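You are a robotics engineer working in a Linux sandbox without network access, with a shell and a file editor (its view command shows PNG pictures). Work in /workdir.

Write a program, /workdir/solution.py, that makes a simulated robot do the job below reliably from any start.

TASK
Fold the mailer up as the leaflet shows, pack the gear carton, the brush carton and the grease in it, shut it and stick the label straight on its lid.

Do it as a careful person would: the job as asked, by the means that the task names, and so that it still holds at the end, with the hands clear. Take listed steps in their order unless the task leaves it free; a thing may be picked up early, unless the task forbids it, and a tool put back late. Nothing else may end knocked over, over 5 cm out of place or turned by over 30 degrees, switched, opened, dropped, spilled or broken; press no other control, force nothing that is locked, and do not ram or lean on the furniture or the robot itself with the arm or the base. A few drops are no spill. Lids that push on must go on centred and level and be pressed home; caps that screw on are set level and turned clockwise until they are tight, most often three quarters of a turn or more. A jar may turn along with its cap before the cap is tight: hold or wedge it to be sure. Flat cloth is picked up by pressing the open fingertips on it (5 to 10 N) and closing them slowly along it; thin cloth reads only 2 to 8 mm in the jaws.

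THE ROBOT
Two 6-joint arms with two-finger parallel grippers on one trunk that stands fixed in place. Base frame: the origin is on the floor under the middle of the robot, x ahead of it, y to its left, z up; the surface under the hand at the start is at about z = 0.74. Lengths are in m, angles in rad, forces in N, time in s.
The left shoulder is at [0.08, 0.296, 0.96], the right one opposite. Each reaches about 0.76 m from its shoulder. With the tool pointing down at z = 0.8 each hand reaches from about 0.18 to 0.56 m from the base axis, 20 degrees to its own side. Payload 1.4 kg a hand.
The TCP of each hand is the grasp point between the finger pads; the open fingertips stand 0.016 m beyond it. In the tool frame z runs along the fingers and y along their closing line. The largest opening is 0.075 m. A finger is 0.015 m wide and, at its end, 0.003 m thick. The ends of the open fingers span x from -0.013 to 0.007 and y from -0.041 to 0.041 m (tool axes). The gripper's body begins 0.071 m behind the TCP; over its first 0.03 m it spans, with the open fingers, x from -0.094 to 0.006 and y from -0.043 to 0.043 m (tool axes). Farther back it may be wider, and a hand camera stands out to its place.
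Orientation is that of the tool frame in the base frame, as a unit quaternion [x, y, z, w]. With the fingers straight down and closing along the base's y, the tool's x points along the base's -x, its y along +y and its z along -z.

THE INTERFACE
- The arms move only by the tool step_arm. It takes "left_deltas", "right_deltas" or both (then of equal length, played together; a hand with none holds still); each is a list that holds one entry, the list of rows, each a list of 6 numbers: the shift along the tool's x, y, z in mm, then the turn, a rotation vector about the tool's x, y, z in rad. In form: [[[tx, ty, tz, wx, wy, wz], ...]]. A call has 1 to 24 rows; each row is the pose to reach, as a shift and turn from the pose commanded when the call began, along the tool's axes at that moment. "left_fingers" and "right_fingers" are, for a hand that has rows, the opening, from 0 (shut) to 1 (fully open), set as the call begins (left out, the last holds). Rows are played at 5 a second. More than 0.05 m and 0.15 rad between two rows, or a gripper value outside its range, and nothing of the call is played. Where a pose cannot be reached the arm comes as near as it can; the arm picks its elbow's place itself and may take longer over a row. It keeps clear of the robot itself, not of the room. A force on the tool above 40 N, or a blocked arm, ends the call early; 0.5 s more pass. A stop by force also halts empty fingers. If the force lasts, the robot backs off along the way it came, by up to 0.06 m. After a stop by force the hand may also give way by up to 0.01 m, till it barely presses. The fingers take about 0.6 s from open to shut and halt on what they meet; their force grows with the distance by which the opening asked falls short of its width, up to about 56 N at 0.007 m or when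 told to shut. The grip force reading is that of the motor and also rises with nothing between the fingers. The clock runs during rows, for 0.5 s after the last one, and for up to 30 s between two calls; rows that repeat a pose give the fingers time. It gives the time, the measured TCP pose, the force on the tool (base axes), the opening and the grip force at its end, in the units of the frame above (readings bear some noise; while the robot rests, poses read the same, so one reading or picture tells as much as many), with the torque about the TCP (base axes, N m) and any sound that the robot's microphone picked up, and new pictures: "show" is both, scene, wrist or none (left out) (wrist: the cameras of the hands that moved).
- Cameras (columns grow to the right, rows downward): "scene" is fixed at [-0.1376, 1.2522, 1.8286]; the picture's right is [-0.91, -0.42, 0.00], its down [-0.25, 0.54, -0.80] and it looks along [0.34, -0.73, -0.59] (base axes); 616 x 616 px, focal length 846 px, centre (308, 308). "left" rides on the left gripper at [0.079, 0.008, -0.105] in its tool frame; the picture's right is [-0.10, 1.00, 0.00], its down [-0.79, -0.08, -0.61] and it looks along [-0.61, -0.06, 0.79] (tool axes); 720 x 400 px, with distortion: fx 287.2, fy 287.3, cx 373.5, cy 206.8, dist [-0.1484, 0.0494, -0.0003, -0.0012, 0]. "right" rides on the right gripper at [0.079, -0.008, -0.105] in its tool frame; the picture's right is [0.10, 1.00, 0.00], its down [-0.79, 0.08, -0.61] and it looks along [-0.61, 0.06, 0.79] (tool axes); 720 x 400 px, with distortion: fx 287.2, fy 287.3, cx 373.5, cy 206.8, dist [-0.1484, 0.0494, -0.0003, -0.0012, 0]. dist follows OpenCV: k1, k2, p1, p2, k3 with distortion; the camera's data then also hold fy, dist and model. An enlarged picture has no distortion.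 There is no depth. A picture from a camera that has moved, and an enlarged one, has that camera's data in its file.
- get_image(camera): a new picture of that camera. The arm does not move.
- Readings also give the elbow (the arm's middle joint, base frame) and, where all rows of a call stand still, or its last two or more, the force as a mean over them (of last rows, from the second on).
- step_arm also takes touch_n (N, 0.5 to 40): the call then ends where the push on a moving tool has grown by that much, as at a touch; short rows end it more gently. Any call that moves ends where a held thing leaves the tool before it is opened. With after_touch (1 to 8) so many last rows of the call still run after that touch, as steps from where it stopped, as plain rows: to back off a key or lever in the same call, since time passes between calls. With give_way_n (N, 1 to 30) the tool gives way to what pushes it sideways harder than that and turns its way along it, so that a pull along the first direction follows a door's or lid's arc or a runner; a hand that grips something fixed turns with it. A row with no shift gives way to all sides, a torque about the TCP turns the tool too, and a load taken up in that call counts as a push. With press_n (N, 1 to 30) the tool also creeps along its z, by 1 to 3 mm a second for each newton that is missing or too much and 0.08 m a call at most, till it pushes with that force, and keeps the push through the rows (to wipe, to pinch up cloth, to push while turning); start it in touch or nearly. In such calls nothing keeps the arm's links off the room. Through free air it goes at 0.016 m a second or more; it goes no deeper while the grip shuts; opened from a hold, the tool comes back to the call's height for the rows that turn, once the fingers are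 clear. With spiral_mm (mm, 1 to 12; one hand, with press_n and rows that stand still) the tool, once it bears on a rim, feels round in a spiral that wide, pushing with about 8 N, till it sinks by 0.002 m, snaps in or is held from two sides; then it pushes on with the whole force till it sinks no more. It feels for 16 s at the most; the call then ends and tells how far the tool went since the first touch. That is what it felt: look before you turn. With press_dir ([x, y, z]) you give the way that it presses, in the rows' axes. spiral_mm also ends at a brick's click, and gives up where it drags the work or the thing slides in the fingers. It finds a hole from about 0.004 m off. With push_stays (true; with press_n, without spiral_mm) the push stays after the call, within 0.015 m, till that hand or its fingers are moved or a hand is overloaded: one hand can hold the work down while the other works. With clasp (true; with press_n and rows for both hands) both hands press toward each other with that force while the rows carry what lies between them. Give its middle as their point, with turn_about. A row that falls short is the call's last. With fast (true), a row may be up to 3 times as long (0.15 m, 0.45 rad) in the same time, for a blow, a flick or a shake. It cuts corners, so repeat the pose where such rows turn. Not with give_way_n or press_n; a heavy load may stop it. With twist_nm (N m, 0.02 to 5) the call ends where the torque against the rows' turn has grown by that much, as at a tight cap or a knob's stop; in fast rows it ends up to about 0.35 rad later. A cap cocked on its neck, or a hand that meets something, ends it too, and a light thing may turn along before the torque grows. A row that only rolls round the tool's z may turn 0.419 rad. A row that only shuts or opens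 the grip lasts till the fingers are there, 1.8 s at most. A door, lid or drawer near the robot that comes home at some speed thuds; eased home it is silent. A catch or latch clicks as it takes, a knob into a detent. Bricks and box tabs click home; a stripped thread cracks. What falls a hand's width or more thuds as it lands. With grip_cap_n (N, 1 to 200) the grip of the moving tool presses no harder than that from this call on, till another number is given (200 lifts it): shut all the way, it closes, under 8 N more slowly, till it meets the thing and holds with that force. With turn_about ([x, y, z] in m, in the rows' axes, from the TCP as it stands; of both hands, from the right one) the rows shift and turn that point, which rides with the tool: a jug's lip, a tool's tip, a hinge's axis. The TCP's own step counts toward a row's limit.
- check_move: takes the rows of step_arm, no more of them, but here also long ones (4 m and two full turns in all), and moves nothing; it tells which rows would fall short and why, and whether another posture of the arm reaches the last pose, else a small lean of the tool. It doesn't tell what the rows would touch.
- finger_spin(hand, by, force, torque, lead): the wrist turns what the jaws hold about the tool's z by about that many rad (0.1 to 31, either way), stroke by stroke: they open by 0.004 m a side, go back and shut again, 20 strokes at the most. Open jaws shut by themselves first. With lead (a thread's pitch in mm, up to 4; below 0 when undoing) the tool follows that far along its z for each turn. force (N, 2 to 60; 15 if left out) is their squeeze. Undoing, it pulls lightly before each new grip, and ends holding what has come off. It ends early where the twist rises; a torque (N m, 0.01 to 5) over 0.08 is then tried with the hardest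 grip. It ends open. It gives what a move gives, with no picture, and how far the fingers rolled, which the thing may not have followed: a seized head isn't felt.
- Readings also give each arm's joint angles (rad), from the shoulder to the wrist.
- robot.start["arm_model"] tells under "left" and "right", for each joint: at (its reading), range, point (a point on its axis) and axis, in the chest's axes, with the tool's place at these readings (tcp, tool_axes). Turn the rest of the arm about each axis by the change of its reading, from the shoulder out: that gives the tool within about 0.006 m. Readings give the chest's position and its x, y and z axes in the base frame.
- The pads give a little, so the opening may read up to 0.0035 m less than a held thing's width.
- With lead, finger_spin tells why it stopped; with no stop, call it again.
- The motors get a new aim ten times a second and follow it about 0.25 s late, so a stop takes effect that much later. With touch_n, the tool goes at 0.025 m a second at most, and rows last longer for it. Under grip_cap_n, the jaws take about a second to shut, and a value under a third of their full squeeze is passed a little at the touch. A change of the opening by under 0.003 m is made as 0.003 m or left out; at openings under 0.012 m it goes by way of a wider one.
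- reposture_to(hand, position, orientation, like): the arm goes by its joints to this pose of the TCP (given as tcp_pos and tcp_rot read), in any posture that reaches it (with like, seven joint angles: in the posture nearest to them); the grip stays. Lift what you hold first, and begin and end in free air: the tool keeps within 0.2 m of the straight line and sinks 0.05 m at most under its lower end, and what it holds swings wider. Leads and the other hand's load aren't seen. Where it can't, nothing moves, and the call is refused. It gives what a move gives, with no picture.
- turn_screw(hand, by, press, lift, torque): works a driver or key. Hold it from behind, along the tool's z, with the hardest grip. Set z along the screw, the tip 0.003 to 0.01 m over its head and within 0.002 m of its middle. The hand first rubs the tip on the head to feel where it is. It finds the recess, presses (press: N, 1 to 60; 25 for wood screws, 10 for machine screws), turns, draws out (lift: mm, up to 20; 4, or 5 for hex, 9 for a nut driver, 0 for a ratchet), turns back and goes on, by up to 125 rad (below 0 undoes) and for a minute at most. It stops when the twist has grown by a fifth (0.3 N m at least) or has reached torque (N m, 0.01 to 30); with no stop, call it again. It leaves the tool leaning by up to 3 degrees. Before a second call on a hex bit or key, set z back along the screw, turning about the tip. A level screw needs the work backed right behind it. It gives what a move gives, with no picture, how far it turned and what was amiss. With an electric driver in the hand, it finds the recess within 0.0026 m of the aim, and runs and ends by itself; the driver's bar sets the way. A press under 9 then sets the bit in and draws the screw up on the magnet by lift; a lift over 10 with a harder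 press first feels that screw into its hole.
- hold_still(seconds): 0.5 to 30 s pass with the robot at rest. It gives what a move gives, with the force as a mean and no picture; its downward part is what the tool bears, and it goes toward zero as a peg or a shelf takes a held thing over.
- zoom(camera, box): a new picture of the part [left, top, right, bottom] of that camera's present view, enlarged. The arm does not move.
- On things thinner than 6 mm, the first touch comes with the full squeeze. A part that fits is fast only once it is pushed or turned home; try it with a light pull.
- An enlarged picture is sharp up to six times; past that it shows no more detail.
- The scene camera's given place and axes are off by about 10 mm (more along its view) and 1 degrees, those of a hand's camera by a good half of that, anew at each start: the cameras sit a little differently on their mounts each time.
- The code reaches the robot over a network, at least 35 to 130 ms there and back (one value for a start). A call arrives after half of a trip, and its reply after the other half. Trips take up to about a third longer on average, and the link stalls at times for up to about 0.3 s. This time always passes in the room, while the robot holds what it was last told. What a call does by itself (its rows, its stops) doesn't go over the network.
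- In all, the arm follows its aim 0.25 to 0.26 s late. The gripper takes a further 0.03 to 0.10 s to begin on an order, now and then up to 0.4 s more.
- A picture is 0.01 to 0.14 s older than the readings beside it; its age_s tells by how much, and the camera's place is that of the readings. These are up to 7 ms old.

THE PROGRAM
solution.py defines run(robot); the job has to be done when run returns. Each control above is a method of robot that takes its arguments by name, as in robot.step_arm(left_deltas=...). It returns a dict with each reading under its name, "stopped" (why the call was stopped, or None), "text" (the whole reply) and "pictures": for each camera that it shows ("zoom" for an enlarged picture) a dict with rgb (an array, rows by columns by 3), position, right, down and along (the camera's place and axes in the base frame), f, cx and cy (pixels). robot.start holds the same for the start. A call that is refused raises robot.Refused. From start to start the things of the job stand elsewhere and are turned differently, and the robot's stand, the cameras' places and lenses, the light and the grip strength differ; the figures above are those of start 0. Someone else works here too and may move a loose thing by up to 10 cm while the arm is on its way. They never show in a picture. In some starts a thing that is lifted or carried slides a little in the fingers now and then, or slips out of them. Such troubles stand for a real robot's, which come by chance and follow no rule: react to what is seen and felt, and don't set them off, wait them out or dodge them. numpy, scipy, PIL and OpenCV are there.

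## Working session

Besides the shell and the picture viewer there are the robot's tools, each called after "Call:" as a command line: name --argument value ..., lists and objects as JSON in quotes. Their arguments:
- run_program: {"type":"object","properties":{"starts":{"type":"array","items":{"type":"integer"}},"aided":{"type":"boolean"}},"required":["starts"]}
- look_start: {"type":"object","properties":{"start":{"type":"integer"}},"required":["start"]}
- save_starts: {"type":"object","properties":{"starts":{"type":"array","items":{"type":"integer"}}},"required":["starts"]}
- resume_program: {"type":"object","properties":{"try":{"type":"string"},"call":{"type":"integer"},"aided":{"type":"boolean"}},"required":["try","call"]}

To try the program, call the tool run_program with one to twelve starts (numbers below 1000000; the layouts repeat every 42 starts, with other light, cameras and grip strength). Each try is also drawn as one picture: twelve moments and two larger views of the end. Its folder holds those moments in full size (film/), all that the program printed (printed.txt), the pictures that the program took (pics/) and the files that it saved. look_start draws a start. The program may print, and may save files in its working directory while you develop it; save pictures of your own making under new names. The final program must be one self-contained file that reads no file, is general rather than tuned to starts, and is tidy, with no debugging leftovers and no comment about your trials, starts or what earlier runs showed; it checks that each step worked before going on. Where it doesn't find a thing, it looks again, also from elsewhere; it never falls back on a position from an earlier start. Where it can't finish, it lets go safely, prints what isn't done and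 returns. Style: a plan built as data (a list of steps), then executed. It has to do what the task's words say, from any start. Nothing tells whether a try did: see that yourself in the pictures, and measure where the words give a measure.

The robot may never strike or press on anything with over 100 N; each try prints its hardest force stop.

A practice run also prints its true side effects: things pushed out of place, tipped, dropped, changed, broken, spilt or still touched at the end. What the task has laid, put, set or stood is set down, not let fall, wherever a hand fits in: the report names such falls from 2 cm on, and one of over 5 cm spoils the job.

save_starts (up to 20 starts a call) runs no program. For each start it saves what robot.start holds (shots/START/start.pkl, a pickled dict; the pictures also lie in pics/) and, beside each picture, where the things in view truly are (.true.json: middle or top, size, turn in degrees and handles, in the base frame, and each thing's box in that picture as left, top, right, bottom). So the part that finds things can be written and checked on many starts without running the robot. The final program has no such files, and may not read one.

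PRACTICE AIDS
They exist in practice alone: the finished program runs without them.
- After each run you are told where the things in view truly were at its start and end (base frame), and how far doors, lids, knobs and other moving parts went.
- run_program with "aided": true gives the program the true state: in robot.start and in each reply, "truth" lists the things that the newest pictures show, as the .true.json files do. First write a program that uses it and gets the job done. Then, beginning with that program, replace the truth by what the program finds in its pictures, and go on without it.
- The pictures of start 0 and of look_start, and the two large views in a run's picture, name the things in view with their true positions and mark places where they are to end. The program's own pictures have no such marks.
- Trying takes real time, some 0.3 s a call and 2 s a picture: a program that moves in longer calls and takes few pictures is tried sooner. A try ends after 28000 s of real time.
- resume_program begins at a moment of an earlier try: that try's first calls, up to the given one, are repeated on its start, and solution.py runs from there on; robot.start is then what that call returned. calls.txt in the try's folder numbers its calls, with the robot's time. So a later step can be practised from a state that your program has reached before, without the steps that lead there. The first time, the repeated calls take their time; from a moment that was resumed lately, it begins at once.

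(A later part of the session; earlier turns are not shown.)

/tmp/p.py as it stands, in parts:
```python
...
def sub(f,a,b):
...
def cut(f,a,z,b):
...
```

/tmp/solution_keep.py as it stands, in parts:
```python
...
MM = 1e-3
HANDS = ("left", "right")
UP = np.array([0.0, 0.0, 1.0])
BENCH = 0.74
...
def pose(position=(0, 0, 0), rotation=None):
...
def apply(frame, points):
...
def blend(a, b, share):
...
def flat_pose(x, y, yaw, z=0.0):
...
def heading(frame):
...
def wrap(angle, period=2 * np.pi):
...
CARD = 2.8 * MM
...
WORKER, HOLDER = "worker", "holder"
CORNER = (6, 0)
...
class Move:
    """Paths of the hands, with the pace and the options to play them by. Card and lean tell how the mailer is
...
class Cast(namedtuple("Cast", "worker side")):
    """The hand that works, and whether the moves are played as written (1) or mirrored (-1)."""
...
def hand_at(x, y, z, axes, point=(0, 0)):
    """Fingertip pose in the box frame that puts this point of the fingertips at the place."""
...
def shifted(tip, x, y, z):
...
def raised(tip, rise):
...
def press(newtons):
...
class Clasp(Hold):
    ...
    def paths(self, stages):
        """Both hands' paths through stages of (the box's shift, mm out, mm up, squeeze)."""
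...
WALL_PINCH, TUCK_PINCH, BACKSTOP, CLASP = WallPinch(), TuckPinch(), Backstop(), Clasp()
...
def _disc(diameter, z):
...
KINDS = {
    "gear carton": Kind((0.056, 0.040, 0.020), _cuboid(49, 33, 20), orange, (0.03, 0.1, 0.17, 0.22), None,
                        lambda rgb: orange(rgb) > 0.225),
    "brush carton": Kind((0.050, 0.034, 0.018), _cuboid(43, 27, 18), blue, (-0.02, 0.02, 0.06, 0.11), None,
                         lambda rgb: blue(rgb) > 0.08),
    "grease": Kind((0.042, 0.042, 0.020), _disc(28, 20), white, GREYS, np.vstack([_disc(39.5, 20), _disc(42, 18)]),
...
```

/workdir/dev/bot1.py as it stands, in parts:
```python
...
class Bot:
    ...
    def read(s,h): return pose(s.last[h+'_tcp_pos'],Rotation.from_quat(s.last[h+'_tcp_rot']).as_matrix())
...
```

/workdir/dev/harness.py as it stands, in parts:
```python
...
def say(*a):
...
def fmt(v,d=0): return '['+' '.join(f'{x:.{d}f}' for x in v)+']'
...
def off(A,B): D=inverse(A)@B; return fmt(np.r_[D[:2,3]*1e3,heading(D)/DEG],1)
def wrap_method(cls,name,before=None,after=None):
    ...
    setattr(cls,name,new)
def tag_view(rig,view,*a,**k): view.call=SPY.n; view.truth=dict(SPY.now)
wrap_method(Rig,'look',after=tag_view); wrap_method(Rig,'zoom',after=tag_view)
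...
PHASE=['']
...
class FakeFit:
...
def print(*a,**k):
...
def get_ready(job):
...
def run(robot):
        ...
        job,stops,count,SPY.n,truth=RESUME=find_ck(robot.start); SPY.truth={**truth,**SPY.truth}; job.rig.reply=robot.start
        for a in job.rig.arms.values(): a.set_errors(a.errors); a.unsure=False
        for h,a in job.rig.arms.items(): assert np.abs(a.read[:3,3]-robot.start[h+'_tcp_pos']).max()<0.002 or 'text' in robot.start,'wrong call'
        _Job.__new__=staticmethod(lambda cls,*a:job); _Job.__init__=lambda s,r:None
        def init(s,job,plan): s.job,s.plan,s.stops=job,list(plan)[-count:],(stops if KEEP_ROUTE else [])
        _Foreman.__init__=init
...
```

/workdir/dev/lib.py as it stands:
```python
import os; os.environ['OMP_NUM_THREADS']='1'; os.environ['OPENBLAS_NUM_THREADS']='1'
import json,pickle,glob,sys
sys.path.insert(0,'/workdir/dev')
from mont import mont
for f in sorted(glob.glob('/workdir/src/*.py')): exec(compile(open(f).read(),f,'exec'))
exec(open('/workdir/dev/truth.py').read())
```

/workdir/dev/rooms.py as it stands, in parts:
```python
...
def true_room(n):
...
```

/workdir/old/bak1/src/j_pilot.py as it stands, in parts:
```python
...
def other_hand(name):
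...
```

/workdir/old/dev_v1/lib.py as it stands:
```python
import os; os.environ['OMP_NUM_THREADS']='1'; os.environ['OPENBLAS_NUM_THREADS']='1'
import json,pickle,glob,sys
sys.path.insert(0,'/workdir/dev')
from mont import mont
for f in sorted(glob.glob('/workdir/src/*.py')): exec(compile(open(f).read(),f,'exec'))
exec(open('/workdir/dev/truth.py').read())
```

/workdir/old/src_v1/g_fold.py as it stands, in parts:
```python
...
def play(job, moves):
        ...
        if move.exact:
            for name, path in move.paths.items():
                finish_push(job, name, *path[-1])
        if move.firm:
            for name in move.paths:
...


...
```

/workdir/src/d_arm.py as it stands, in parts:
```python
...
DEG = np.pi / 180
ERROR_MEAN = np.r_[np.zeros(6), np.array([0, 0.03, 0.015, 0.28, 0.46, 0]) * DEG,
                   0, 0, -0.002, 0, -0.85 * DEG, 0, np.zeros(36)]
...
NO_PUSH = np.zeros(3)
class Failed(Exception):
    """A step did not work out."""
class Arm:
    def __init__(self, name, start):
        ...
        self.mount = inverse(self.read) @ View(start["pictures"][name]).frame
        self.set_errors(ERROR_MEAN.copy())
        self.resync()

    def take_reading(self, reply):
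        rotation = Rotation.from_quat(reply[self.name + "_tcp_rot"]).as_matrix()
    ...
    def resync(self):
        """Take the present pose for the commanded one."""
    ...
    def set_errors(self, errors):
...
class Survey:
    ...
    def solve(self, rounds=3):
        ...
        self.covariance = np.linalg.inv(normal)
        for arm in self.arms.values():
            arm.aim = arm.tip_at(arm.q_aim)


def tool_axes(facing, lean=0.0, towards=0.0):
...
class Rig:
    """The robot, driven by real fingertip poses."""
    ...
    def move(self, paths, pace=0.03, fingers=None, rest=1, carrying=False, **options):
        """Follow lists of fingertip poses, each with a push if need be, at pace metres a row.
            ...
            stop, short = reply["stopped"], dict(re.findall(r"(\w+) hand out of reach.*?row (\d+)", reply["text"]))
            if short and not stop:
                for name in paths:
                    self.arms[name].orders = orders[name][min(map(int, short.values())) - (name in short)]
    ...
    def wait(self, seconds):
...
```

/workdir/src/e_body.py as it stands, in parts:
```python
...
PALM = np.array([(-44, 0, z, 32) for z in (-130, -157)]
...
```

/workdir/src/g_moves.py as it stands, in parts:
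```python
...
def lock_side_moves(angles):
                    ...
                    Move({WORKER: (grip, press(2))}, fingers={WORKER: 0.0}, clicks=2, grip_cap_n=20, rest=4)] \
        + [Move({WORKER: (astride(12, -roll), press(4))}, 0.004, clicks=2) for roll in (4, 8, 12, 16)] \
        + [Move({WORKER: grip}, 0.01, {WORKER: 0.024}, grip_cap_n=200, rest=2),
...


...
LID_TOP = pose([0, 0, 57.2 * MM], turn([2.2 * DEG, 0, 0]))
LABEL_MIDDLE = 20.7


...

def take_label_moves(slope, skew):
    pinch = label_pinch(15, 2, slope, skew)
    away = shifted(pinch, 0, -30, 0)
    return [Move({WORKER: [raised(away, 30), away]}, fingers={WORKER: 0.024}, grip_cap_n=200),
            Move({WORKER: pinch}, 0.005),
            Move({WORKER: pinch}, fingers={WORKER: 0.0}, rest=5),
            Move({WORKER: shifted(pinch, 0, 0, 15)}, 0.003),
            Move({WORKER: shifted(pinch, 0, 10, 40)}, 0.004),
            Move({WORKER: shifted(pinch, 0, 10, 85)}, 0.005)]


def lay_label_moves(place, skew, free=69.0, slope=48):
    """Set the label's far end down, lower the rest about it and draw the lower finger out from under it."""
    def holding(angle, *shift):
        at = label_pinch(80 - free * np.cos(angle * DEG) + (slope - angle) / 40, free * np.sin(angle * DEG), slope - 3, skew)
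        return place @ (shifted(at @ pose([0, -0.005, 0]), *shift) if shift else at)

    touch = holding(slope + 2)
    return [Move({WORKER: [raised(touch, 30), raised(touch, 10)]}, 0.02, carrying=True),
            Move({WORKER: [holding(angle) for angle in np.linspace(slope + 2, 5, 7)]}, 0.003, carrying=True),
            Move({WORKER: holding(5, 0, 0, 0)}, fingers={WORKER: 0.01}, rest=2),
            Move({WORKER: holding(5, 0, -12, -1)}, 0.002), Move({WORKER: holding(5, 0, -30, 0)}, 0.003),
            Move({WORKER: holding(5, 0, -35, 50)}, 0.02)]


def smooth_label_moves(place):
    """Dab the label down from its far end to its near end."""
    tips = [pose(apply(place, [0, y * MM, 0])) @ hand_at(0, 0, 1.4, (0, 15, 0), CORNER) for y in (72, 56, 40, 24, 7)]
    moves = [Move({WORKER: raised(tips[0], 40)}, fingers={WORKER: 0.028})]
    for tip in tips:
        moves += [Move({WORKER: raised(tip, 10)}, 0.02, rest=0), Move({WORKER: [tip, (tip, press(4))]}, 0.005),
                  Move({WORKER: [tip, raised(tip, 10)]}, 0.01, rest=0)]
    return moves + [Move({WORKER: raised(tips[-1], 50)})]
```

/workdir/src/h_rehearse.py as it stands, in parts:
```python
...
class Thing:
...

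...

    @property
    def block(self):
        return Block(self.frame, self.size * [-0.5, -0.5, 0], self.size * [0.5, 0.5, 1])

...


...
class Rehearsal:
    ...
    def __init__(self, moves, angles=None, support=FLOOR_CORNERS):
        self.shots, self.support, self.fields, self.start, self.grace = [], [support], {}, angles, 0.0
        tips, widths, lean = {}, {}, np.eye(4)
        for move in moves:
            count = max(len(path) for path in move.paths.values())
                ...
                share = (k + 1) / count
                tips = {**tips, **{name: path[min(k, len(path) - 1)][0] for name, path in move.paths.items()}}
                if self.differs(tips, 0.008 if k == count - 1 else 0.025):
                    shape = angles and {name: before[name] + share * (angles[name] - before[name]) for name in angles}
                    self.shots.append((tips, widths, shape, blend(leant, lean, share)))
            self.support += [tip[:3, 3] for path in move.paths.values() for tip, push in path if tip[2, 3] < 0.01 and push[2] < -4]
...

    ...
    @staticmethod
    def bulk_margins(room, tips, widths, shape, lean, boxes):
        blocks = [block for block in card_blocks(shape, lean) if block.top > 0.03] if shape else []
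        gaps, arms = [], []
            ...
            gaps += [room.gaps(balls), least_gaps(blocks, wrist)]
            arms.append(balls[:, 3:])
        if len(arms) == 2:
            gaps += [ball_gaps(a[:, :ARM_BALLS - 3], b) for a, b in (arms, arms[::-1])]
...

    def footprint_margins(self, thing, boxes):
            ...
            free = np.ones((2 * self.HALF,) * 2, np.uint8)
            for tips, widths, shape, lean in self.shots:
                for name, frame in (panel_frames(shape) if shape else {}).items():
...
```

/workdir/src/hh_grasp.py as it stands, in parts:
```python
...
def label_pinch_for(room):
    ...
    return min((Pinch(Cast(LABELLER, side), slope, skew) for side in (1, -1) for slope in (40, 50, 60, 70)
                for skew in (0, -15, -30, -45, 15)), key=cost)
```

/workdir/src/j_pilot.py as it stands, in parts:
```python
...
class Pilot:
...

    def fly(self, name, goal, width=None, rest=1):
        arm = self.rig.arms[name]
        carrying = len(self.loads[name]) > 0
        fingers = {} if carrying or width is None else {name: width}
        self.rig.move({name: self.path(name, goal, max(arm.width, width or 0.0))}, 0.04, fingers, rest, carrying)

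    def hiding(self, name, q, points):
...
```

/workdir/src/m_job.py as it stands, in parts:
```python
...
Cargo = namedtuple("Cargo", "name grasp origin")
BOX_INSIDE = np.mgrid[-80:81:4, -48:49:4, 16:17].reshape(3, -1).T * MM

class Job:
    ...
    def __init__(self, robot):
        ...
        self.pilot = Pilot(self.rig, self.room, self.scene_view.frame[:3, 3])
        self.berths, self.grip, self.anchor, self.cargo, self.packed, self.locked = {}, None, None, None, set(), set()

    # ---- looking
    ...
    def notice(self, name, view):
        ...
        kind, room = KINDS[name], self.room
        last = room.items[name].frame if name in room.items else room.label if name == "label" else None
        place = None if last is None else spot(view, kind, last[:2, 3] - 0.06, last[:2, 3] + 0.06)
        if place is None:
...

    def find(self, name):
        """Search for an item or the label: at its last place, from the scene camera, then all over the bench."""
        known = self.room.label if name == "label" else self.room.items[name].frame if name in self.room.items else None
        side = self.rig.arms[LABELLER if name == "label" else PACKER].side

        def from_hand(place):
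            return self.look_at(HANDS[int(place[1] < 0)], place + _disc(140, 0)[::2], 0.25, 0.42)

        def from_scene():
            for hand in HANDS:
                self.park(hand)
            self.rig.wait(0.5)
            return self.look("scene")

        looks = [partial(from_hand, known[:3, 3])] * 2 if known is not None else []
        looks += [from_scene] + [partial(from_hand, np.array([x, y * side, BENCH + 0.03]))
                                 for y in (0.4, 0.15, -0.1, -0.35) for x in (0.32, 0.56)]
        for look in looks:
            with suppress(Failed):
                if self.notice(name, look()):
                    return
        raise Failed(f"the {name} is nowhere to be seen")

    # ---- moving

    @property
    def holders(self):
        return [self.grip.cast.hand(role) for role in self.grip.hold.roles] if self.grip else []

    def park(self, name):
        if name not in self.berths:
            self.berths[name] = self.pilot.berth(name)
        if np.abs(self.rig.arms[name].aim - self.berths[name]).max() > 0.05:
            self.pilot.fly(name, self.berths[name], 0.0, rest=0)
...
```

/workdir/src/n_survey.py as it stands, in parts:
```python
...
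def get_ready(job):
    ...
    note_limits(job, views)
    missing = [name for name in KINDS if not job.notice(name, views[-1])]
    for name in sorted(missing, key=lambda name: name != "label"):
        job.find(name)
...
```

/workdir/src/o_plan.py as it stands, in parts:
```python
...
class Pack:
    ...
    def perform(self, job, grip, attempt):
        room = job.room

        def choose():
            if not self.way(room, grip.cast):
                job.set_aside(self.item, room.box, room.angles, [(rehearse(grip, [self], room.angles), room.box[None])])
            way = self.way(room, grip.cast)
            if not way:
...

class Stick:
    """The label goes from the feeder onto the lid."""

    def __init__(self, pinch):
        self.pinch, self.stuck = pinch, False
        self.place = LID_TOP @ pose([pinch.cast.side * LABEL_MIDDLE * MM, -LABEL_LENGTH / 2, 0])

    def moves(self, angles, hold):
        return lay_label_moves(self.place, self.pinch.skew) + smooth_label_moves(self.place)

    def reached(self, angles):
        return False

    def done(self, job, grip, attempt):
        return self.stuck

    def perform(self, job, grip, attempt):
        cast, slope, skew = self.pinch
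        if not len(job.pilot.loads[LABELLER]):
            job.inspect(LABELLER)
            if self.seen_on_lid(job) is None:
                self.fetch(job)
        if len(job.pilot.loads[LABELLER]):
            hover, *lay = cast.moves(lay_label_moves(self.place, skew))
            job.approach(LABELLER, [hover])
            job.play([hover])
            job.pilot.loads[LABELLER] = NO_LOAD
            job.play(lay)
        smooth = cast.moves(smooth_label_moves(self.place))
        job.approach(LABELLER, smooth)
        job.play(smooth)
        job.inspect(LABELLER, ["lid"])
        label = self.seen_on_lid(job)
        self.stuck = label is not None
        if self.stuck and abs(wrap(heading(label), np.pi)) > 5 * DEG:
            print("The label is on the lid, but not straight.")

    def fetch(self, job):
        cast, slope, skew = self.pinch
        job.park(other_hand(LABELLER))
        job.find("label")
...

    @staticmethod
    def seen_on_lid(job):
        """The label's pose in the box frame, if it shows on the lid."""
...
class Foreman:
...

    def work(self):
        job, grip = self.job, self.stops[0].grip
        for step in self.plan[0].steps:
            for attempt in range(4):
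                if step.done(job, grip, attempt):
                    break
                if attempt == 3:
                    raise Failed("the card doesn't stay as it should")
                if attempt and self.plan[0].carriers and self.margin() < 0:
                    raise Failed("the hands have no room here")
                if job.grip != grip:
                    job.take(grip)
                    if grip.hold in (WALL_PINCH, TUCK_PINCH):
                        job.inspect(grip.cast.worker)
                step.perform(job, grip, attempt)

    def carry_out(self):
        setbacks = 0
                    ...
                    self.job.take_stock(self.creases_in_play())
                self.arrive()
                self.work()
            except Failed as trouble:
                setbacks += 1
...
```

View /tmp/m.png

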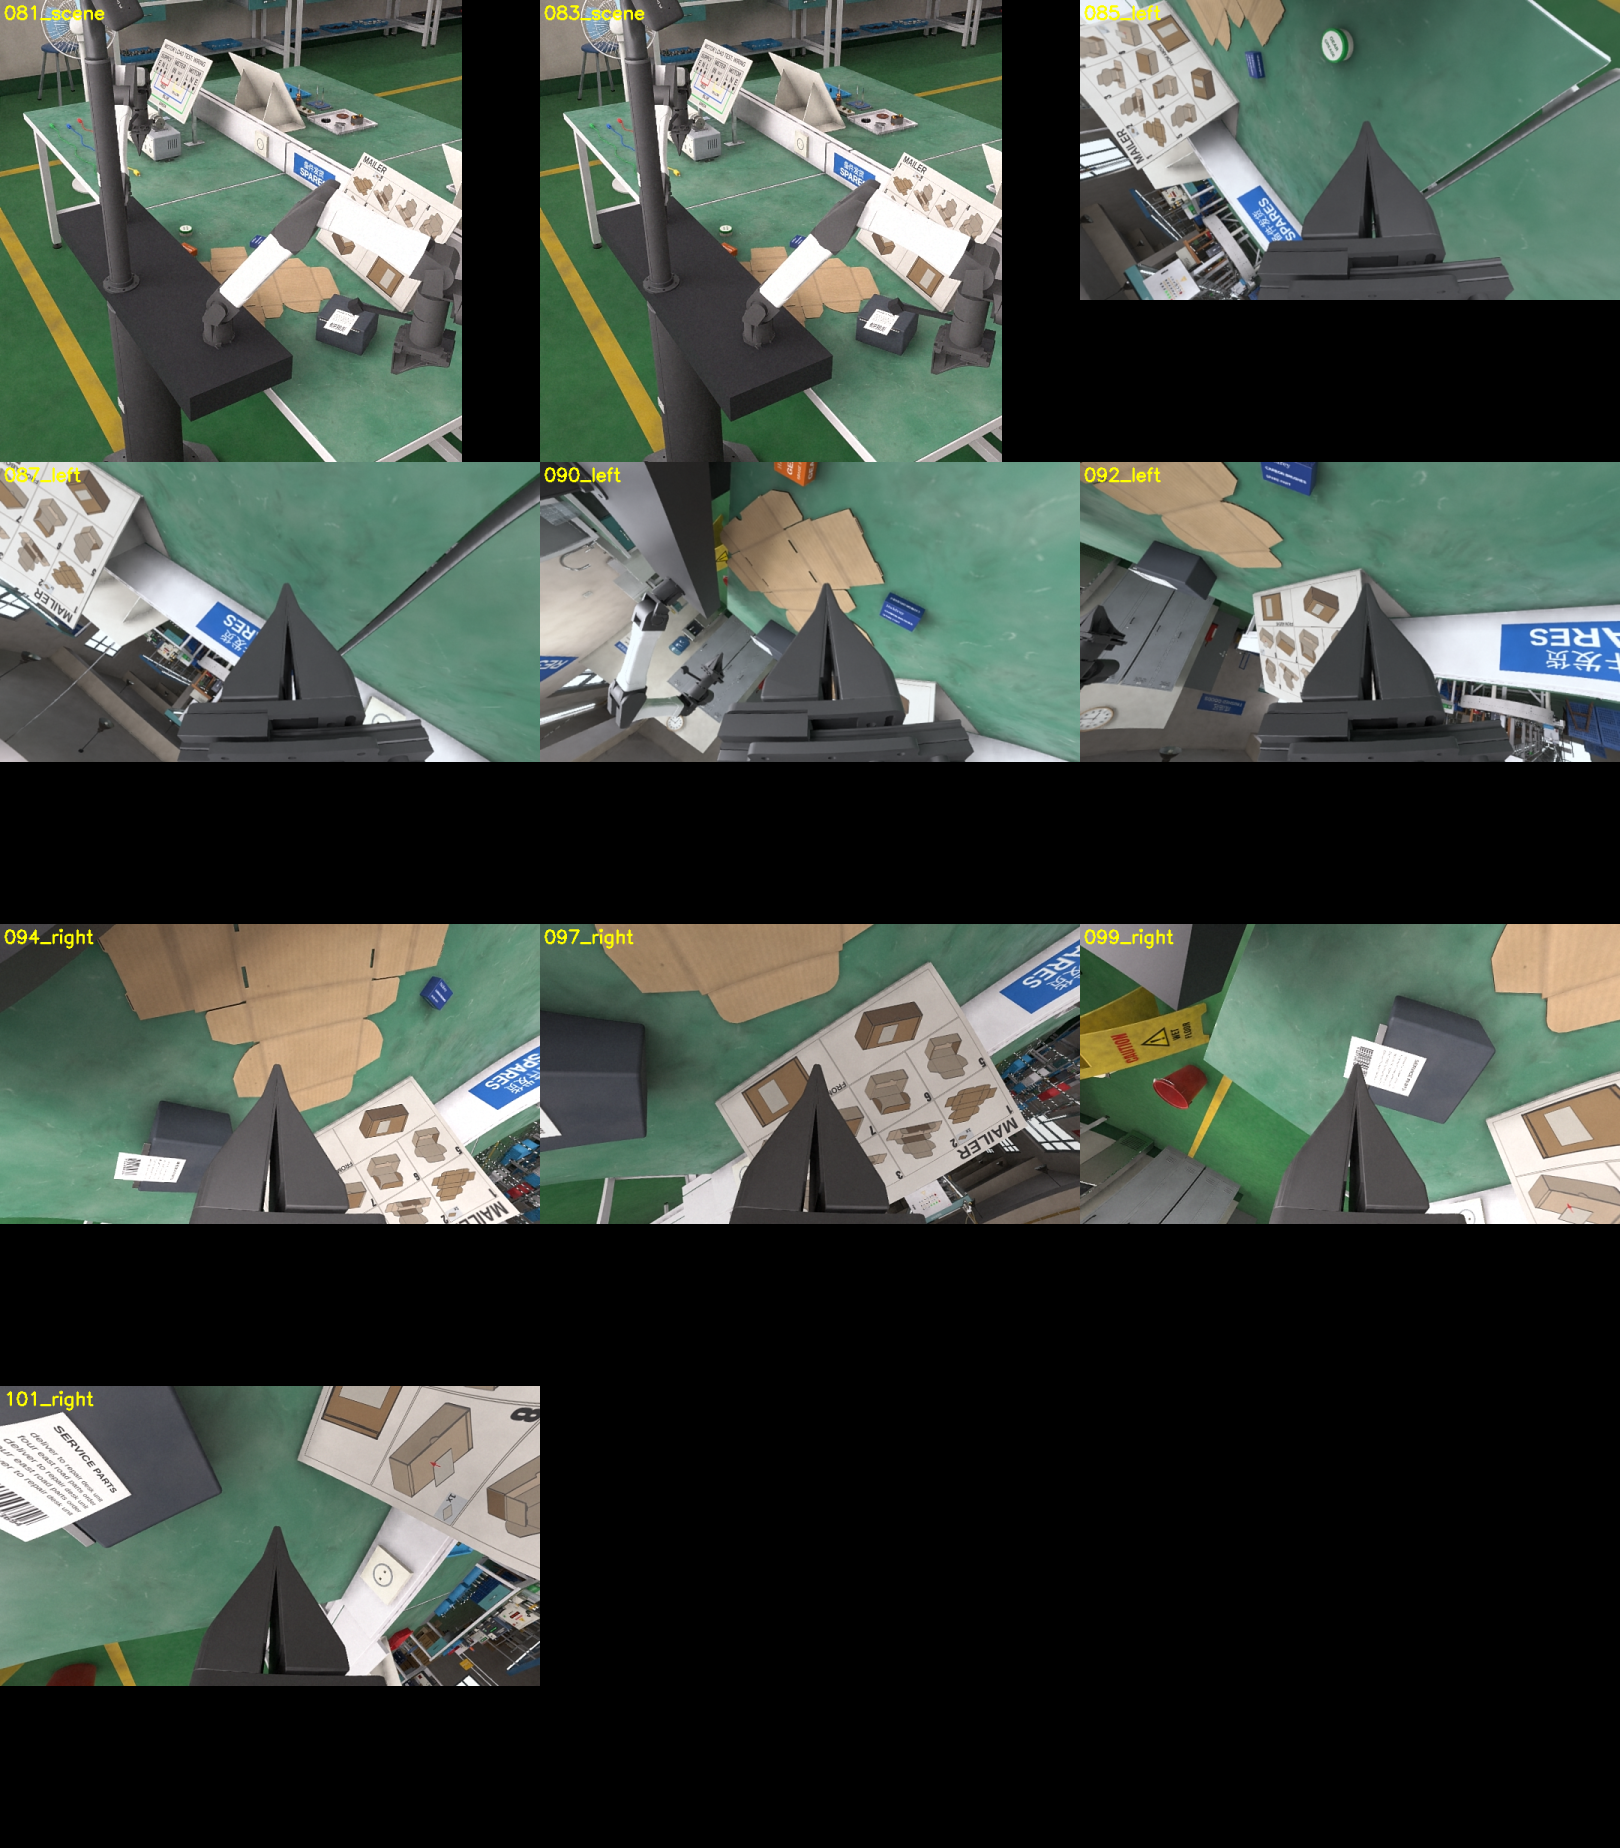

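```bash
cd /workdir; cat /tmp/p.py; cat src/c_view.py | sed -n 1,60p; grep -n "def card_hits" -A22 src/*.py
```

```text
import re
def sub(f,a,b):
    s=open(f).read(); assert s.count(a)==1,(f,a,s.count(a)); open(f,'w').write(s.replace(a,b))
def cut(f,a,z,b):
    s=open(f).read(); i=s.index(a); j=s.index(z,i+1) if z else len(s); open(f,'w').write(s[:i]+b+s[j:])


# ---------------------------------------------------------------- pictures

class View:
    """One picture with its lens; frame is the camera's pose (x right, y down, z along)."""

    def __init__(self, picture):
        self.rgb = np.asarray(picture["rgb"])
        self.f = np.array([picture["f"], picture.get("fy", picture["f"])], float)
        self.centre = np.array([picture["cx"], picture["cy"]], float) - 0.5
        self.dist = np.asarray(picture.get("dist", np.zeros(5)), float)
        u, _, vt = np.linalg.svd(np.array([picture["right"], picture["down"], picture["along"]]).T)
        self.frame = pose(picture["position"], u @ vt)
        self.smooth = cv2.GaussianBlur(self.rgb.astype(np.float32), (0, 0), 0.6)

    def pixels(self, local):
        """Pixels of points given in the camera's axes; nan where the lens can't see them."""
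        xy = local[..., :2] / np.maximum(local[..., 2:], 1e-3)
        x, y = xy[..., 0], xy[..., 1]
        r2 = x * x + y * y
        k1, k2, p1, p2, k3 = self.dist
        gain = 1 + r2 * (k1 + r2 * (k2 + r2 * k3))
        bent = np.stack([x * gain + 2 * p1 * x * y + p2 * (r2 + 2 * x * x),
                         y * gain + 2 * p2 * x * y + p1 * (r2 + 2 * y * y)], -1)
        return np.where((local[..., 2:] > 0.02) & (r2[..., None] < 4), bent * self.f + self.centre, np.nan)

    def project(self, points, frame=None):
        return self.pixels(apply(inverse(self.frame if frame is None else frame), points))

    def rays(self, pixels):
        """Directions of these pixels in the camera's axes."""
        lens = np.array([[self.f[0], 0, self.centre[0]], [0, self.f[1], self.centre[1]], [0, 0, 1]])
        stop = (cv2.TERM_CRITERIA_COUNT, 30, 0)
        xy = cv2.undistortPointsIter(np.reshape(pixels, (-1, 1, 2)).astype(float), lens, self.dist, None, None, stop)
        return np.c_[xy.reshape(-1, 2), np.ones(len(xy))]

    def holds(self, pixels, margin=2):
        rows, columns = self.rgb.shape[:2]
        u, v = np.nan_to_num(pixels[..., 0], nan=-99), np.nan_to_num(pixels[..., 1], nan=-99)
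        return (u > margin) & (u < columns - 1 - margin) & (v > margin) & (v < rows - 1 - margin)

    def colours(self, pixels):
        """Colours at a 2-D array of pixels."""
        grid = np.nan_to_num(pixels, nan=-99).astype(np.float32)
        return cv2.remap(self.smooth, grid[..., 0], grid[..., 1], cv2.INTER_LINEAR)


def is_card(rgb):
    r, g, b = np.moveaxis(rgb, -1, 0)
    return (r > 1.03 * g) & (r < 1.6 * g) & (g > 1.08 * b) & (r > 1.22 * b) & (r < 2.6 * b) & (r > 45)


def is_bench(rgb):
    r, g, b = np.moveaxis(rgb, -1, 0)
    return (g > 1.12 * r) & (g > 0.98 * b)


def find_rim(view, frame, reach):
    """Matches of the flat blank's rim for a camera pose in the box frame: points, image normals, found pixels."""
src/b_card.py:120:def card_hits(stack, eye, points):
src/b_card.py-121-    """The first panel on the line of sight through each point (-1 for none), and how far behind the point it is."""
src/b_card.py-122-    axes = stack[:, :3, :3].astype(np.float32)
src/b_card.py-123-    rays = (points - eye).astype(np.float32)
src/b_card.py-124-    near, along = (eye - stack[:, None, :3, 3]).astype(np.float32) @ axes, rays @ axes
src/b_card.py-125-    share = -near[..., 2] / np.where(np.abs(along[..., 2]) < 1e-6, 1e-6, along[..., 2])
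src/b_card.py-126-    columns, rows = (((near[..., k] + share * along[..., k]) * 1000 + 300).clip(0, 599).astype(int) for k in (0, 1))
src/b_card.py-127-    share[(share <= 0) | (PATTERN[rows, columns] != np.arange(len(stack))[:, None])] = 99
src/b_card.py-128-    first = share.min(0)
src/b_card.py-129-    return np.where(first < 99, share.argmin(0), -1), (first - 1) * np.linalg.norm(rays, axis=1)
```

```bash
cd /workdir; cp -r src old/src_v6; cat > /tmp/e.py <<'E'
exec(open('/tmp/p.py').read())
# lock
sub('src/g_moves.py','for roll in (4, 8, 12, 16)]','for roll in (4, 8, 12)]')
# B
sub('src/d_arm.py','''        self.set_errors(ERROR_MEAN.copy())
        self.resync()
''','''        self.set_errors(ERROR_MEAN.copy())
        self.resync()
        self.unsure = False
''')
sub('src/d_arm.py','''            if short and not stop:
''','''            for arm in self.arms.values():
                arm.unsure |= bool(stop or short)
            if short and not stop:
''')
sub('src/j_pilot.py','''    def fly(self, name, goal, width=None, rest=1):
        arm = self.rig.arms[name]
''','''    def fly(self, name, goal, width=None, rest=1):
        """A stop leaves the commanded pose in doubt; it shows once the hand rests in free air."""
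        arm = self.rig.arms[name]
''')
sub('src/j_pilot.py','''0.04, fingers, rest, carrying)
''','''0.04, fingers, max(rest, 2 * arm.unsure), carrying)
        if arm.unsure and np.abs(arm.q - arm.q_aim).max() > 0.012:
            arm.resync()
            self.rig.move({name: goal}, 0.02, rest=2, carrying=carrying)
        arm.unsure = False
''')
# F
sub('src/h_rehearse.py','''        tips, widths, lean = {}, {}, np.eye(4)
''','''        tips, pushes, widths, lean = {}, {}, {}, np.eye(4)
''')
sub('src/h_rehearse.py','''                tips = {**tips, **{name: path[min(k, len(path) - 1)][0] for name, path in move.paths.items()}}
''','''                for name, path in move.paths.items():
                    tips[name], pushes[name] = path[min(k, len(path) - 1)]
''')
sub('src/h_rehearse.py','self.shots.append((tips, widths, shape, blend(leant, lean, share)))','self.shots.append((dict(tips), dict(pushes), widths, shape, blend(leant, lean, share)))')
sub('src/h_rehearse.py','''    def bulk_margins(room, tips, widths, shape, lean, boxes):
''','''    def bulk_margins(room, tips, pushes, widths, shape, lean, boxes):
        """The robot keeps its arms apart as they are commanded, and a hand that pushes is commanded beyond its place."""
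''')
sub('src/h_rehearse.py','''            arms.append(balls[:, 3:])
''','''            beyond = 0.006 * pushes[name] / max(1.0, np.linalg.norm(pushes[name]) / 4)
            balls[:, ARM_BALLS:, :3] += (boxes[:, :3, :3] @ beyond)[:, None]
            arms.append(balls[:, 3:])
''')
sub('src/h_rehearse.py','for tips, widths, shape, lean in self.shots:','for tips, _, widths, shape, lean in self.shots:')
# D
cut('src/m_job.py','    def find(self, name):','    # ---- moving','''    def find(self, name):
        """Search for an item or the label: at its last place, from the scene camera, then wherever it may have been missed."""
        known = self.room.label @ pose([0, LABEL_LENGTH / 2, 0]) if name == "label" and self.room.feeder \\
            else self.room.items[name].frame if name in self.room.items else None
        grid, eyes = BENCH_GRID + UP * KINDS[name].size[2], []
        odds = np.where(grid[:, 1] * self.rig.arms[LABELLER if name == "label" else PACKER].side > 0, 1.0, 0.2)

        def from_hand(place):
            view = self.look_at(HANDS[int(place[1] < 0)], place + PATCH, 0.25, 0.42, eyes[-1:])
            eyes.append(view.frame[:3, 3])
            whole = in_wrist_view(view.frame[None], (grid[:, None] + _disc(90, 0)[::8]).reshape(-1, 3)).reshape(-1, 4).all(1)
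            odds[whole & (np.linalg.norm(grid - eyes[-1], axis=1) < 0.45)] *= 0.1
            return view

        def from_scene():
            for hand in HANDS:
                self.park(hand)
            self.rig.wait(0.5)
            return self.look("scene")

        def likeliest():
            near = np.linalg.norm(grid[:, None] - grid, axis=2) < 0.1
            best = (near @ odds).argmax()
            odds[near[best]] *= 0.5
            return from_hand(grid[best])

        for look in ([partial(from_hand, known[:3, 3])] * 2 if known is not None else []) + [from_scene] + [likeliest] * 16:
            with suppress(Failed):
                if self.notice(name, look()):
                    return
        raise Failed(f"the {name} is nowhere to be seen")

''')
sub('src/m_job.py','''BOX_INSIDE = np.mgrid''','''BENCH_GRID = np.mgrid[0.22:0.73:0.04, -0.5:0.53:0.04, BENCH:BENCH + 1].reshape(3, -1).T
PATCH = np.vstack([_disc(diameter, 0)[::4] for diameter in (35, 80, 140)])
BOX_INSIDE = np.mgrid''')
sub('src/m_job.py','''        self.berths, self.grip, self.anchor, self.cargo, self.packed, self.locked = {}, None, None, None, set(), set()
''','''        self.berths, self.grip, self.anchor, self.cargo = {}, None, None, None
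        self.locked, self.packed, self.packing_cast = set(), set(), None
''')
sub('src/n_survey.py','''    missing = [name for name in KINDS if not job.notice(name, views[-1])]
''','''    missing = [name for name in KINDS if not any(job.notice(name, view) for view in reversed(views))]
''')
# E
cut('src/o_plan.py','    def work(self):','    def carry_out(self):','''    def work(self):
        job = self.job
        for step in self.plan[0].steps:
            for attempt in range(4):
                if self.stops and step.done(job, self.stops[0].grip, attempt):
                    break
                if attempt == 3:
                    raise Failed("the card doesn't stay as it should")
                self.arrive()
                grip = self.stops[0].grip
                if job.grip != grip:
                    job.take(grip)
                    if grip.hold in (WALL_PINCH, TUCK_PINCH):
                        job.inspect(grip.cast.worker)
                step.perform(job, grip, attempt)

''')
sub('src/o_plan.py','''                self.arrive()
                self.work()
''','''                self.work()
''')
sub('src/o_plan.py','''        room = job.room

        def choose():
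            if not self.way(room, grip.cast):
''','''        room, job.packing_cast = job.room, job.packing_cast if job.packed else grip.cast

        def choose():
            if not self.way(room, job.packing_cast):
''')
sub('src/o_plan.py','way = self.way(room, grip.cast)','way = self.way(room, job.packing_cast)')
# C
cut('src/g_moves.py','def take_label_moves','def smooth_label_moves','''def take_label_moves(slope, skew):
    """The lower finger goes under the label's free end and bends it up at the feeder's edge while the jaws shut."""
    def lifting(bend, width):
        cos, sin = np.cos(slope * DEG), np.sin(slope * DEG)
        return label_pinch(OVERHANG * (1 - np.cos(bend * DEG)) + GRIPPED * cos + width / 2 * sin,
                           OVERHANG * np.sin(bend * DEG) - GRIPPED * sin + width / 2 * cos, slope, skew)

    width = max(24.0, (6 + GRIPPED * np.sin(slope * DEG)) / np.cos(slope * DEG))
    away, pinch = shifted(lifting(0, width), 0, -30, 0), lifting(slope, 0)
    return [Move({WORKER: [raised(away, 30), away]}, fingers={WORKER: width * MM}, grip_cap_n=200),
            Move({WORKER: lifting(0, width)}, 0.005),
            Move({WORKER: lifting(slope / 2, width / 2)}, 0.003, {WORKER: width / 2 * MM}),
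            Move({WORKER: lifting(slope, width / 2)}, 0.003),
            Move({WORKER: pinch}, 0.01, {WORKER: 0.0}, rest=4),
            Move({WORKER: shifted(pinch, 0, 3, 10)}, 0.003),
            Move({WORKER: shifted(pinch, 0, 10, 33)}, 0.004),
            Move({WORKER: shifted(pinch, 0, 10, 78)}, 0.005, {WORKER: 0.0})]


def lay_label_moves(place, side, skew, slope=48):
    """Set the label's far end down and lower the rest about it. The other hand then holds it on the lid,
    while the lower finger is drawn off its glue."""
    def holding(angle, *shift):
        free = LABEL_LENGTH / MM - GRIPPED
        at = label_pinch(GRIPPED + free * (1 - np.cos(angle * DEG)) + (slope - angle) / 40, free * np.sin(angle * DEG), slope - 3, skew)
        return place @ (shifted(at @ pose([0, -0.005, 0]), *shift) if shift else at)

    touch, pin = holding(slope + 2), pose(apply(place, [0, 0.058, 0])) @ hand_at(0, 0, 1.4, (-90 * side, 30, 0), CORNER)
    aside = shifted(pin, -70 * side, 20, 40)
    return [Move({WORKER: [raised(touch, 30), raised(touch, 10)]}, 0.02, carrying=True),
            Move({HOLDER: aside}, fingers={HOLDER: 0.024}, rest=0, carrying=True),
            Move({WORKER: [holding(angle) for angle in np.linspace(slope + 2, 5, 7)]}, 0.003, carrying=True),
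            Move({HOLDER: [shifted(pin, -30 * side, 0, 25), raised(pin, 12)]}, 0.012, rest=0),
            Move({HOLDER: [pin, (pin, press(5))]}, 0.004),
            Move({WORKER: holding(5, 0, 0, 0)}, fingers={WORKER: 0.01}, rest=2),
            Move({WORKER: holding(5, 0, -12, -1)}, 0.002), Move({WORKER: holding(5, 0, -30, 0)}, 0.003),
            Move({WORKER: holding(5, 0, -45, 50)}, 0.012),
            Move({HOLDER: [pin, raised(pin, 15), aside]}, 0.012, rest=0)]


''')
sub('src/g_moves.py','LABEL_MIDDLE = 20.7\n','LABEL_MIDDLE, OVERHANG, GRIPPED = 20.7, 26.7, 12.0\n')
sub('src/hh_grasp.py','for skew in (0, -15, -30, -45, 15))','for skew in range(-30, 46, 15))')
cut('src/o_plan.py','class Stick:','    @staticmethod\n    def seen_on_lid','''class Stick:
    """The label goes from the feeder onto the lid."""

    def __init__(self, pinch):
        self.pinch, self.pinched, self.stuck = pinch, False, False
        self.place = LID_TOP @ pose([pinch.cast.side * LABEL_MIDDLE * MM, -LABEL_LENGTH / 2, 0])

    def moves(self, angles, hold):
        return lay_label_moves(self.place, self.pinch.cast.side, self.pinch.skew) + smooth_label_moves(self.place)

    def reached(self, angles):
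        return False

    def done(self, job, grip, attempt):
        return self.stuck

    def perform(self, job, grip, attempt):
        cast, slope, skew = self.pinch
        job.park(other_hand(LABELLER))
        if not self.pinched or len(job.pilot.loads[LABELLER]) or self.seen_on_lid(job) is None:
            self.fetch(job)
            lay = cast.moves(lay_label_moves(self.place, cast.side, skew))
            job.approach(LABELLER, lay)
            job.play(lay[:2])
            job.pilot.loads[LABELLER] = NO_LOAD
            job.play(lay[2:])
            job.park(other_hand(LABELLER))
        smooth = cast.moves(smooth_label_moves(self.place))
        job.approach(LABELLER, smooth)
        job.play(smooth)
        job.inspect(LABELLER, ["lid"])
        label = self.seen_on_lid(job)
        self.stuck = label is not None
        if self.stuck and abs(wrap(heading(label), np.pi)) > 5 * DEG:
            print("The label is on the lid, but not straight.")

    def fetch(self, job):
        """A label that was pinched before, and is neither on the lid nor on the feeder, still sticks to the fingers."""
        cast, slope, skew = self.pinch
        moves = cast.moves(take_label_moves(slope, skew))
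        if not self.pinched:
            job.find("label")
            job.play(moves[:2], job.room.label)
        moves, self.pinched, job.pilot.loads[LABELLER] = moves[-1 if self.pinched else 2:], True, LABEL_LOAD
        job.play(moves, job.room.label)
        if job.notice("label", job.look(LABELLER)):
            self.pinched, job.pilot.loads[LABELLER] = False, NO_LOAD
            raise Failed("the label is still on the feeder")

''')
E
python3 /tmp/e.py; grep -n "arrive" dev/harness.py
```

```text
109:wrap_method(Foreman,'arrive',before=checkpoint)
```

```bash
cd /workdir; cat > /tmp/e.py <<'E'
exec(open('/tmp/p.py').read())
sub('src/m_job.py','''        known = self.room.label @ pose([0, LABEL_LENGTH / 2, 0]) if name == "label" and self.room.feeder \\
            else self.room.items[name].frame if name in self.room.items else None
        grid, eyes = BENCH_GRID + UP * KINDS[name].size[2], []
''','''        known, grid, eyes = self.room.place_of(name), BENCH_GRID + UP * KINDS[name].size[2], []
''')
sub('src/m_job.py','''        last = room.items[name].frame if name in room.items else room.label if name == "label" else None
''','''        last = room.place_of(name)
''')
sub('src/h_rehearse.py','''    @property
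    def blocks(self):
''','''    def place_of(self, name):
        """Where the middle of an item or the label was last seen, if it was."""
        if name == "label" and self.label is not None:
            return self.label @ pose([0, LABEL_LENGTH / 2, 0])
        return self.items[name].frame if name in self.items else None

    @property
    def blocks(self):
''')
sub('dev/harness.py','''        for a in job.rig.arms.values(): a.set_errors(a.errors); a.unsure=False
''','''        for a in job.rig.arms.values(): a.set_errors(a.errors); a.unsure=False
        job.packing_cast=getattr(job,'packing_cast',None)
        for r in [r for st in stops for r in [st.rehearsal]+[l.rehearsal for l in st.legs]]: r.shots=[s if len(s)==5 else (s[0],{n:NO_PUSH for n in s[0]})+tuple(s[1:]) for s in r.shots]
''')
sub('dev/harness.py',"def tag_view(","""_rs=Arm.resync
def rs(a):
    if hasattr(a,'q_aim') and sys._getframe(1).f_code.co_name=='fly': say('   desync',a.name,fmt((a.q-a.q_aim)*1e3))
    _rs(a)
Arm.resync=rs
def tag_view(""")
E
python3 /tmp/e.py
cat > dev/x_label.py <<'E'
LID_TOP=pose([0,0,1.4*MM])
def _run(robot):
    job=Job(robot); get_ready(job); pinch=label_pinch_for(job.room); PHASE[0]='stick'
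    if 'FORCE' in globals(): pinch=FORCE
    job.room.box=flat_pose(0.385,-0.05,-80*DEG,BENCH+CARD/2); Job.measure=lambda *a:FakeFit()
    def lab(job,r,name,*a):
        t=SPY.now.get('label')
        if t: say('            label',off(job.room.box,job.gauge@flat_pose(*t['centre'][:2],t['yaw']*DEG)),'z',round(t['centre'][2]*1e3,1),'tilt',t.get('tilt'))
    wrap_method(Job,'verify',after=lab)
    mv=Rig.move
    s=Stick(pinch); say('## label',SPY.n)
    for k in range(2):
        try: s.perform(job,None,k)
        except Failed as e: say('!!!!',e); job.let_go()
        if s.stuck: break
    lab(job,None,None)
    for h in HANDS: job.park(h)
E
cat > /tmp/f2.py <<'E'
exec(open('/workdir/dev/rooms.py').read())
for side in(1,-1):
  for skew in range(-30,46,15):
    c=Cast('right',side); place=LID_TOP@pose([side*20.7e-3,-0.04,0]); r=Rehearsal(c.moves(lay_label_moves(place,side,skew)))
    g=[];low=[]
    for tips,_,w,*_ in r.shots:
        B={n:placed(hand_balls(w.get(n,0)),t[None,:3,3],t[None,:3,:3]) for n,t in tips.items()}
        if len(B)==2: g.append(ball_gaps(*B.values())[0])
        b=B['right'][0][:len(PALM)]; low.append((b[:,2]-b[:,3]).min()-0.0572)
    print(side,skew,np.round(np.array(g)*1e3),round(min(low)*1e3))
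for n in range(42):
    room,box,label=true_room(n); room.label=label; p=label_pinch_for(room); bare=copy(room); bare.feeder=None
    print(n,p.cast.side,p.slope,p.skew,round(Rehearsal(p.cast.moves(take_label_moves(p.slope,p.skew))).margins(bare,room.label[None])[0]*1e3),end=' | ')
E
python3 /tmp/f2.py
```

```text
1 -30 [-2. 28. 45. 27. 23. 19. 27. 45. 42. 59.] -4
1 -15 [14. 34. 51. 30. 28. 26. 32. 49. 47. 77.] 16
1 0 [32. 50. 64. 36. 30. 28. 32. 49. 50. 93.] 33
1 15 [ 42.  63.  78.  43.  30.  28.  32.  49.  50. 100.] 31
1 30 [ 53.  74.  87.  44.  29.  27.  32.  49.  50. 100.] 25
1 45 [ 59.  78.  89.  44.  29.  27.  32.  49.  50. 100.] 2
-1 -30 [ 59.  77.  89.  44.  29.  27.  32.  49.  50. 100.] -4
-1 -15 [ 58.  77.  88.  44.  30.  28.  32.  49.  50. 100.] 16
-1 0 [49. 68. 82. 43. 30. 28. 32. 49. 50. 99.] 33
-1 15 [36. 61. 74. 41. 30. 27. 32. 49. 50. 98.] 31
-1 30 [28. 52. 65. 35. 26. 24. 32. 48. 50. 90.] 25
-1 45 [17. 41. 55. 27. 26. 22. 29. 45. 48. 79.] 2
0 -1 40 0 78 | 1 -1 40 0 108 | 2 -1 40 -15 15 | 3 -1 40 0 93 | 4 1 40 0 23 | 5 -1 40 -15 35 | 6 1 40 0 64 | 7 1 50 -30 21 | 8 1 40 0 35 | 9 1 40 0 108 | 10 1 40 0 108 | 11 1 40 0 108 | 12 1 40 0 46 | 13 -1 40 0 83 | 14 -1 40 0 80 | 15 1 70 0 6 | 16 1 40 0 62 | 17 -1 40 0 30 | 18 -1 40 0 44 | 19 -1 40 0 17 | 20 -1 40 0 26 | 21 1 50 -15 26 | 22 1 40 -15 52 | 23 1 40 -30 27 | 24 -1 40 0 68 | 25 1 40 0 84 | 26 1 40 0 19 | 27 -1 40 0 36 | 28 1 40 0 104 | 29 1 60 -30 0 | 30 1 40 0 73 | 31 -1 40 0 100 | 32 -1 40 -15 46 | 33 1 40 0 108 | 34 1 40 0 82 | 35 1 40 -15 24 | 36 1 40 0 99 | 37 1 40 0 84 | 38 -1 40 0 24 | 39 1 40 0 99 | 40 1 40 0 17 | 41 -1 40 0 90 | 
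```

```bash
cd /workdir; cat > /tmp/f2.py <<'E'
exec(open('/workdir/dev/rooms.py').read())
for side in(1,):
  for skew in (-60,-45,-30,45):
   for slope in(48,54,60,66,72):
    c=Cast('right',side); place=LID_TOP@pose([side*20.7e-3,-0.04,0]); r=Rehearsal(c.moves(lay_label_moves(place,side,skew,slope)))
    g=[];low=[]
    for tips,_,w,*_ in r.shots:
        B={n:placed(hand_balls(w.get(n,0)),t[None,:3,3],t[None,:3,:3]) for n,t in tips.items()}
        if len(B)==2: g.append(ball_gaps(*B.values())[0])
        b=B['right'][0]; low.append((b[:,2]-b[:,3])-0.0572)
    print(side,skew,slope,np.round(np.array(g)*1e3),np.round(np.min(low,0)[[*range(len(PALM),len(PALM)+26)]]*1e3).astype(int)[np.r_[0:13]],round(np.min(low,0)[:len(PALM)].min()*1e3))
for n in (2,7,15,19,29,40,26,4):
    room,box,label=true_room(n); room.label=label; bare=copy(room); bare.feeder=None
    print(n,np.round(label[:2,3],3),round(heading(label)/DEG+90))
    for side in(1,-1):
      for slope in(30,40,50,60,70): print('   ',side,slope,[round(Rehearsal(Cast('right',side).moves(take_label_moves(slope,skew))).margins(bare,room.label[None])[0]*1e3) for skew in range(-60,61,15)]) if n in(15,29) else 0
E
python3 /tmp/f2.py
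```

```text
1 -60 48 [-11.  16.  33.  27.  20.   9.  13.  24.  13.  41.] [  1  -3   5 -10  -2   6 -19  -6   6 -42 -27 -12   4] -49
1 -60 54 [-21.  11.  30.  23.  19.  10.  13.  25.  12.  41.] [  1  -3   6 -11  -1   8 -19  -5   8 -43 -27 -10   7] -48
1 -60 60 [-25.   5.  27.  19.  17.  10.  25.  12.  40.] [  1  -3   7 -11  -1   9 -19  -4  10 -45 -27  -9  10] -47
1 -60 66 [-18.  -1.  23.  17.  16.   8.  25.  13.  39.] [  2  -3   7 -11   0  10 -19  -3  12 -46 -27  -7  12] -46
1 -60 72 [-19.  -9.  18.  16.  15.   7.  24.  15.  37.] [  2  -3   8 -11   0  11 -20  -2  14 -46 -27  -6  15] -44
1 -45 48 [-4. 21. 38. 26. 16.  7. 12. 28. 36. 47.] [  1   0   7  -3   4  10  -7   3  13 -23 -11   1  14] -26
1 -45 54 [-11.  15.  34.  19.  15.   6.  10.  25.  35.  45.] [  2   1   7  -3   5  12  -7   5  16 -22 -10   4  18] -23
1 -45 60 [-16.   8.  28.  11.  13.   5.  23.  32.  42.] [  2   1   9  -2   6  14  -6   7  19 -22  -8   7  22] -20
1 -45 66 [-21.  -1.  23.   4.  10.   3.  22.  28.  39.] [  2   1   9  -2   7  16  -5   9  21 -21  -6  10  26] -16
1 -45 72 [-32.  -9.  18.  -2.   8.   1.  16.  25.  36.] [  2   1  10  -1   8  17  -4  10  23 -21  -5  12  29] -13
1 -30 48 [-2. 28. 45. 27. 23. 19. 27. 45. 42. 59.] [ 2  3  8  4  9 13  4 11 18 -3  4 13 22] -4
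1 -30 54 [-14.  20.  38.  20.  16.  13.  21.  39.  40.  53.] [ 2  4  9  5 10 15  6 14 21 -1  7 17 27] 2
1 -30 60 [-22.  11.  31.  13.   7.   5.  30.  37.  47.] [ 3  5 10  6 12 18  8 17 25  1 11 21 32] 7
1 -30 66 [-22.   2.  25.   6.  -2.  -4.  21.  35.  41.] [ 3  5 11  7 13 19  9 19 28  4 13 25 36] 13
1 -30 72 [-21.  -7.  18.  -4. -10. -12.  11.  32.  36.] [ 3  5 11  8 14 21 11 21 30  5 16 28 40] 18
1 45 48 [ 59.  78.  89.  44.  29.  27.  32.  49.  50. 100.] [ 1 10  4 22 15  8 33 22 13 56 43 30 18] 2
1 45 54 [ 47.  72.  84.  44.  29.  27.  31.  48.  49. 100.] [ 2 11  4 25 17 10 38 26 16 65 50 36 22] 4
1 45 60 [35. 59. 72. 36. 24. 21. 44. 48. 99.] [ 2 13  5 28 20 12 43 30 19 73 57 42 27] 6
1 45 66 [23. 47. 59. 23. 14.  9. 33. 43. 91.] [ 2 14  6 30 22 13 47 33 21 80 63 47 31] 8
1 45 72 [13. 37. 47. 10.  3. -3. 21. 36. 80.] [ 2 14  6 32 23 14 50 36 23 86 68 51 34] 9
2 [ 0.23 -0.46] -11
7 [ 0.27 -0.39] -23
15 [ 0.24 -0.21] 0
    1 30 [-5, -40, -18, -33, -1, -160, -160, -160, -150]
    1 40 [-17, -25, -11, -23, -10, -160, -160, -160, -136]
    1 50 [-14, -7, -7, -5, -14, -4, -160, -160, -94]
    1 60 [-14, -12, -10, -7, -4, -2, -1, -2, -60]
    1 70 [-16, 6, 5, 5, 6, 5, -3, 6, -33]
    -1 30 [-31, -12, -160, -160, -160, -134, -86, -59, -42]
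    -1 40 [-17, -4, -160, -160, -160, -154, -134, -99, -76]
    -1 50 [-7, -7, -160, -160, -28, -109, -169, -137, -109]
    -1 60 [-3, -12, -1, -3, -7, -73, -128, -171, -142]
    -1 70 [10, 6, 5, 3, 6, -44, -93, -135, -170]
19 [ 0.4  -0.34] 0
29 [ 0.22 -0.42] -31
    1 30 [-6, -33, -3, -160, -160, -160, -146, -87, -55]
    1 40 [6, -21, -8, -160, -160, -160, -136, -136, -94]
    1 50 [19, -5, -11, -5, -12, -5, -91, -166, -131]
    1 60 [23, 8, 0, -9, -8, -2, -56, -125, -168]
    1 70 [23, 17, 6, 0, -3, -9, -30, -89, -142]
    -1 30 [-2, -11, -33, -4, -160, -160, -160, -133, -71]
    -1 40 [-2, -8, -25, -9, -160, -160, -160, -151, -116]
    -1 50 [-2, -4, -13, -4, -3, -11, -6, -105, -157]
    -1 60 [-1, -1, -3, -2, 0, -8, -3, -68, -149]
    -1 70 [-1, 0, -2, -2, -13, -7, -2, -40, -112]
40 [ 0.35 -0.27] -14
26 [ 0.47 -0.38] 10
4 [ 0.54 -0.32] 18
```

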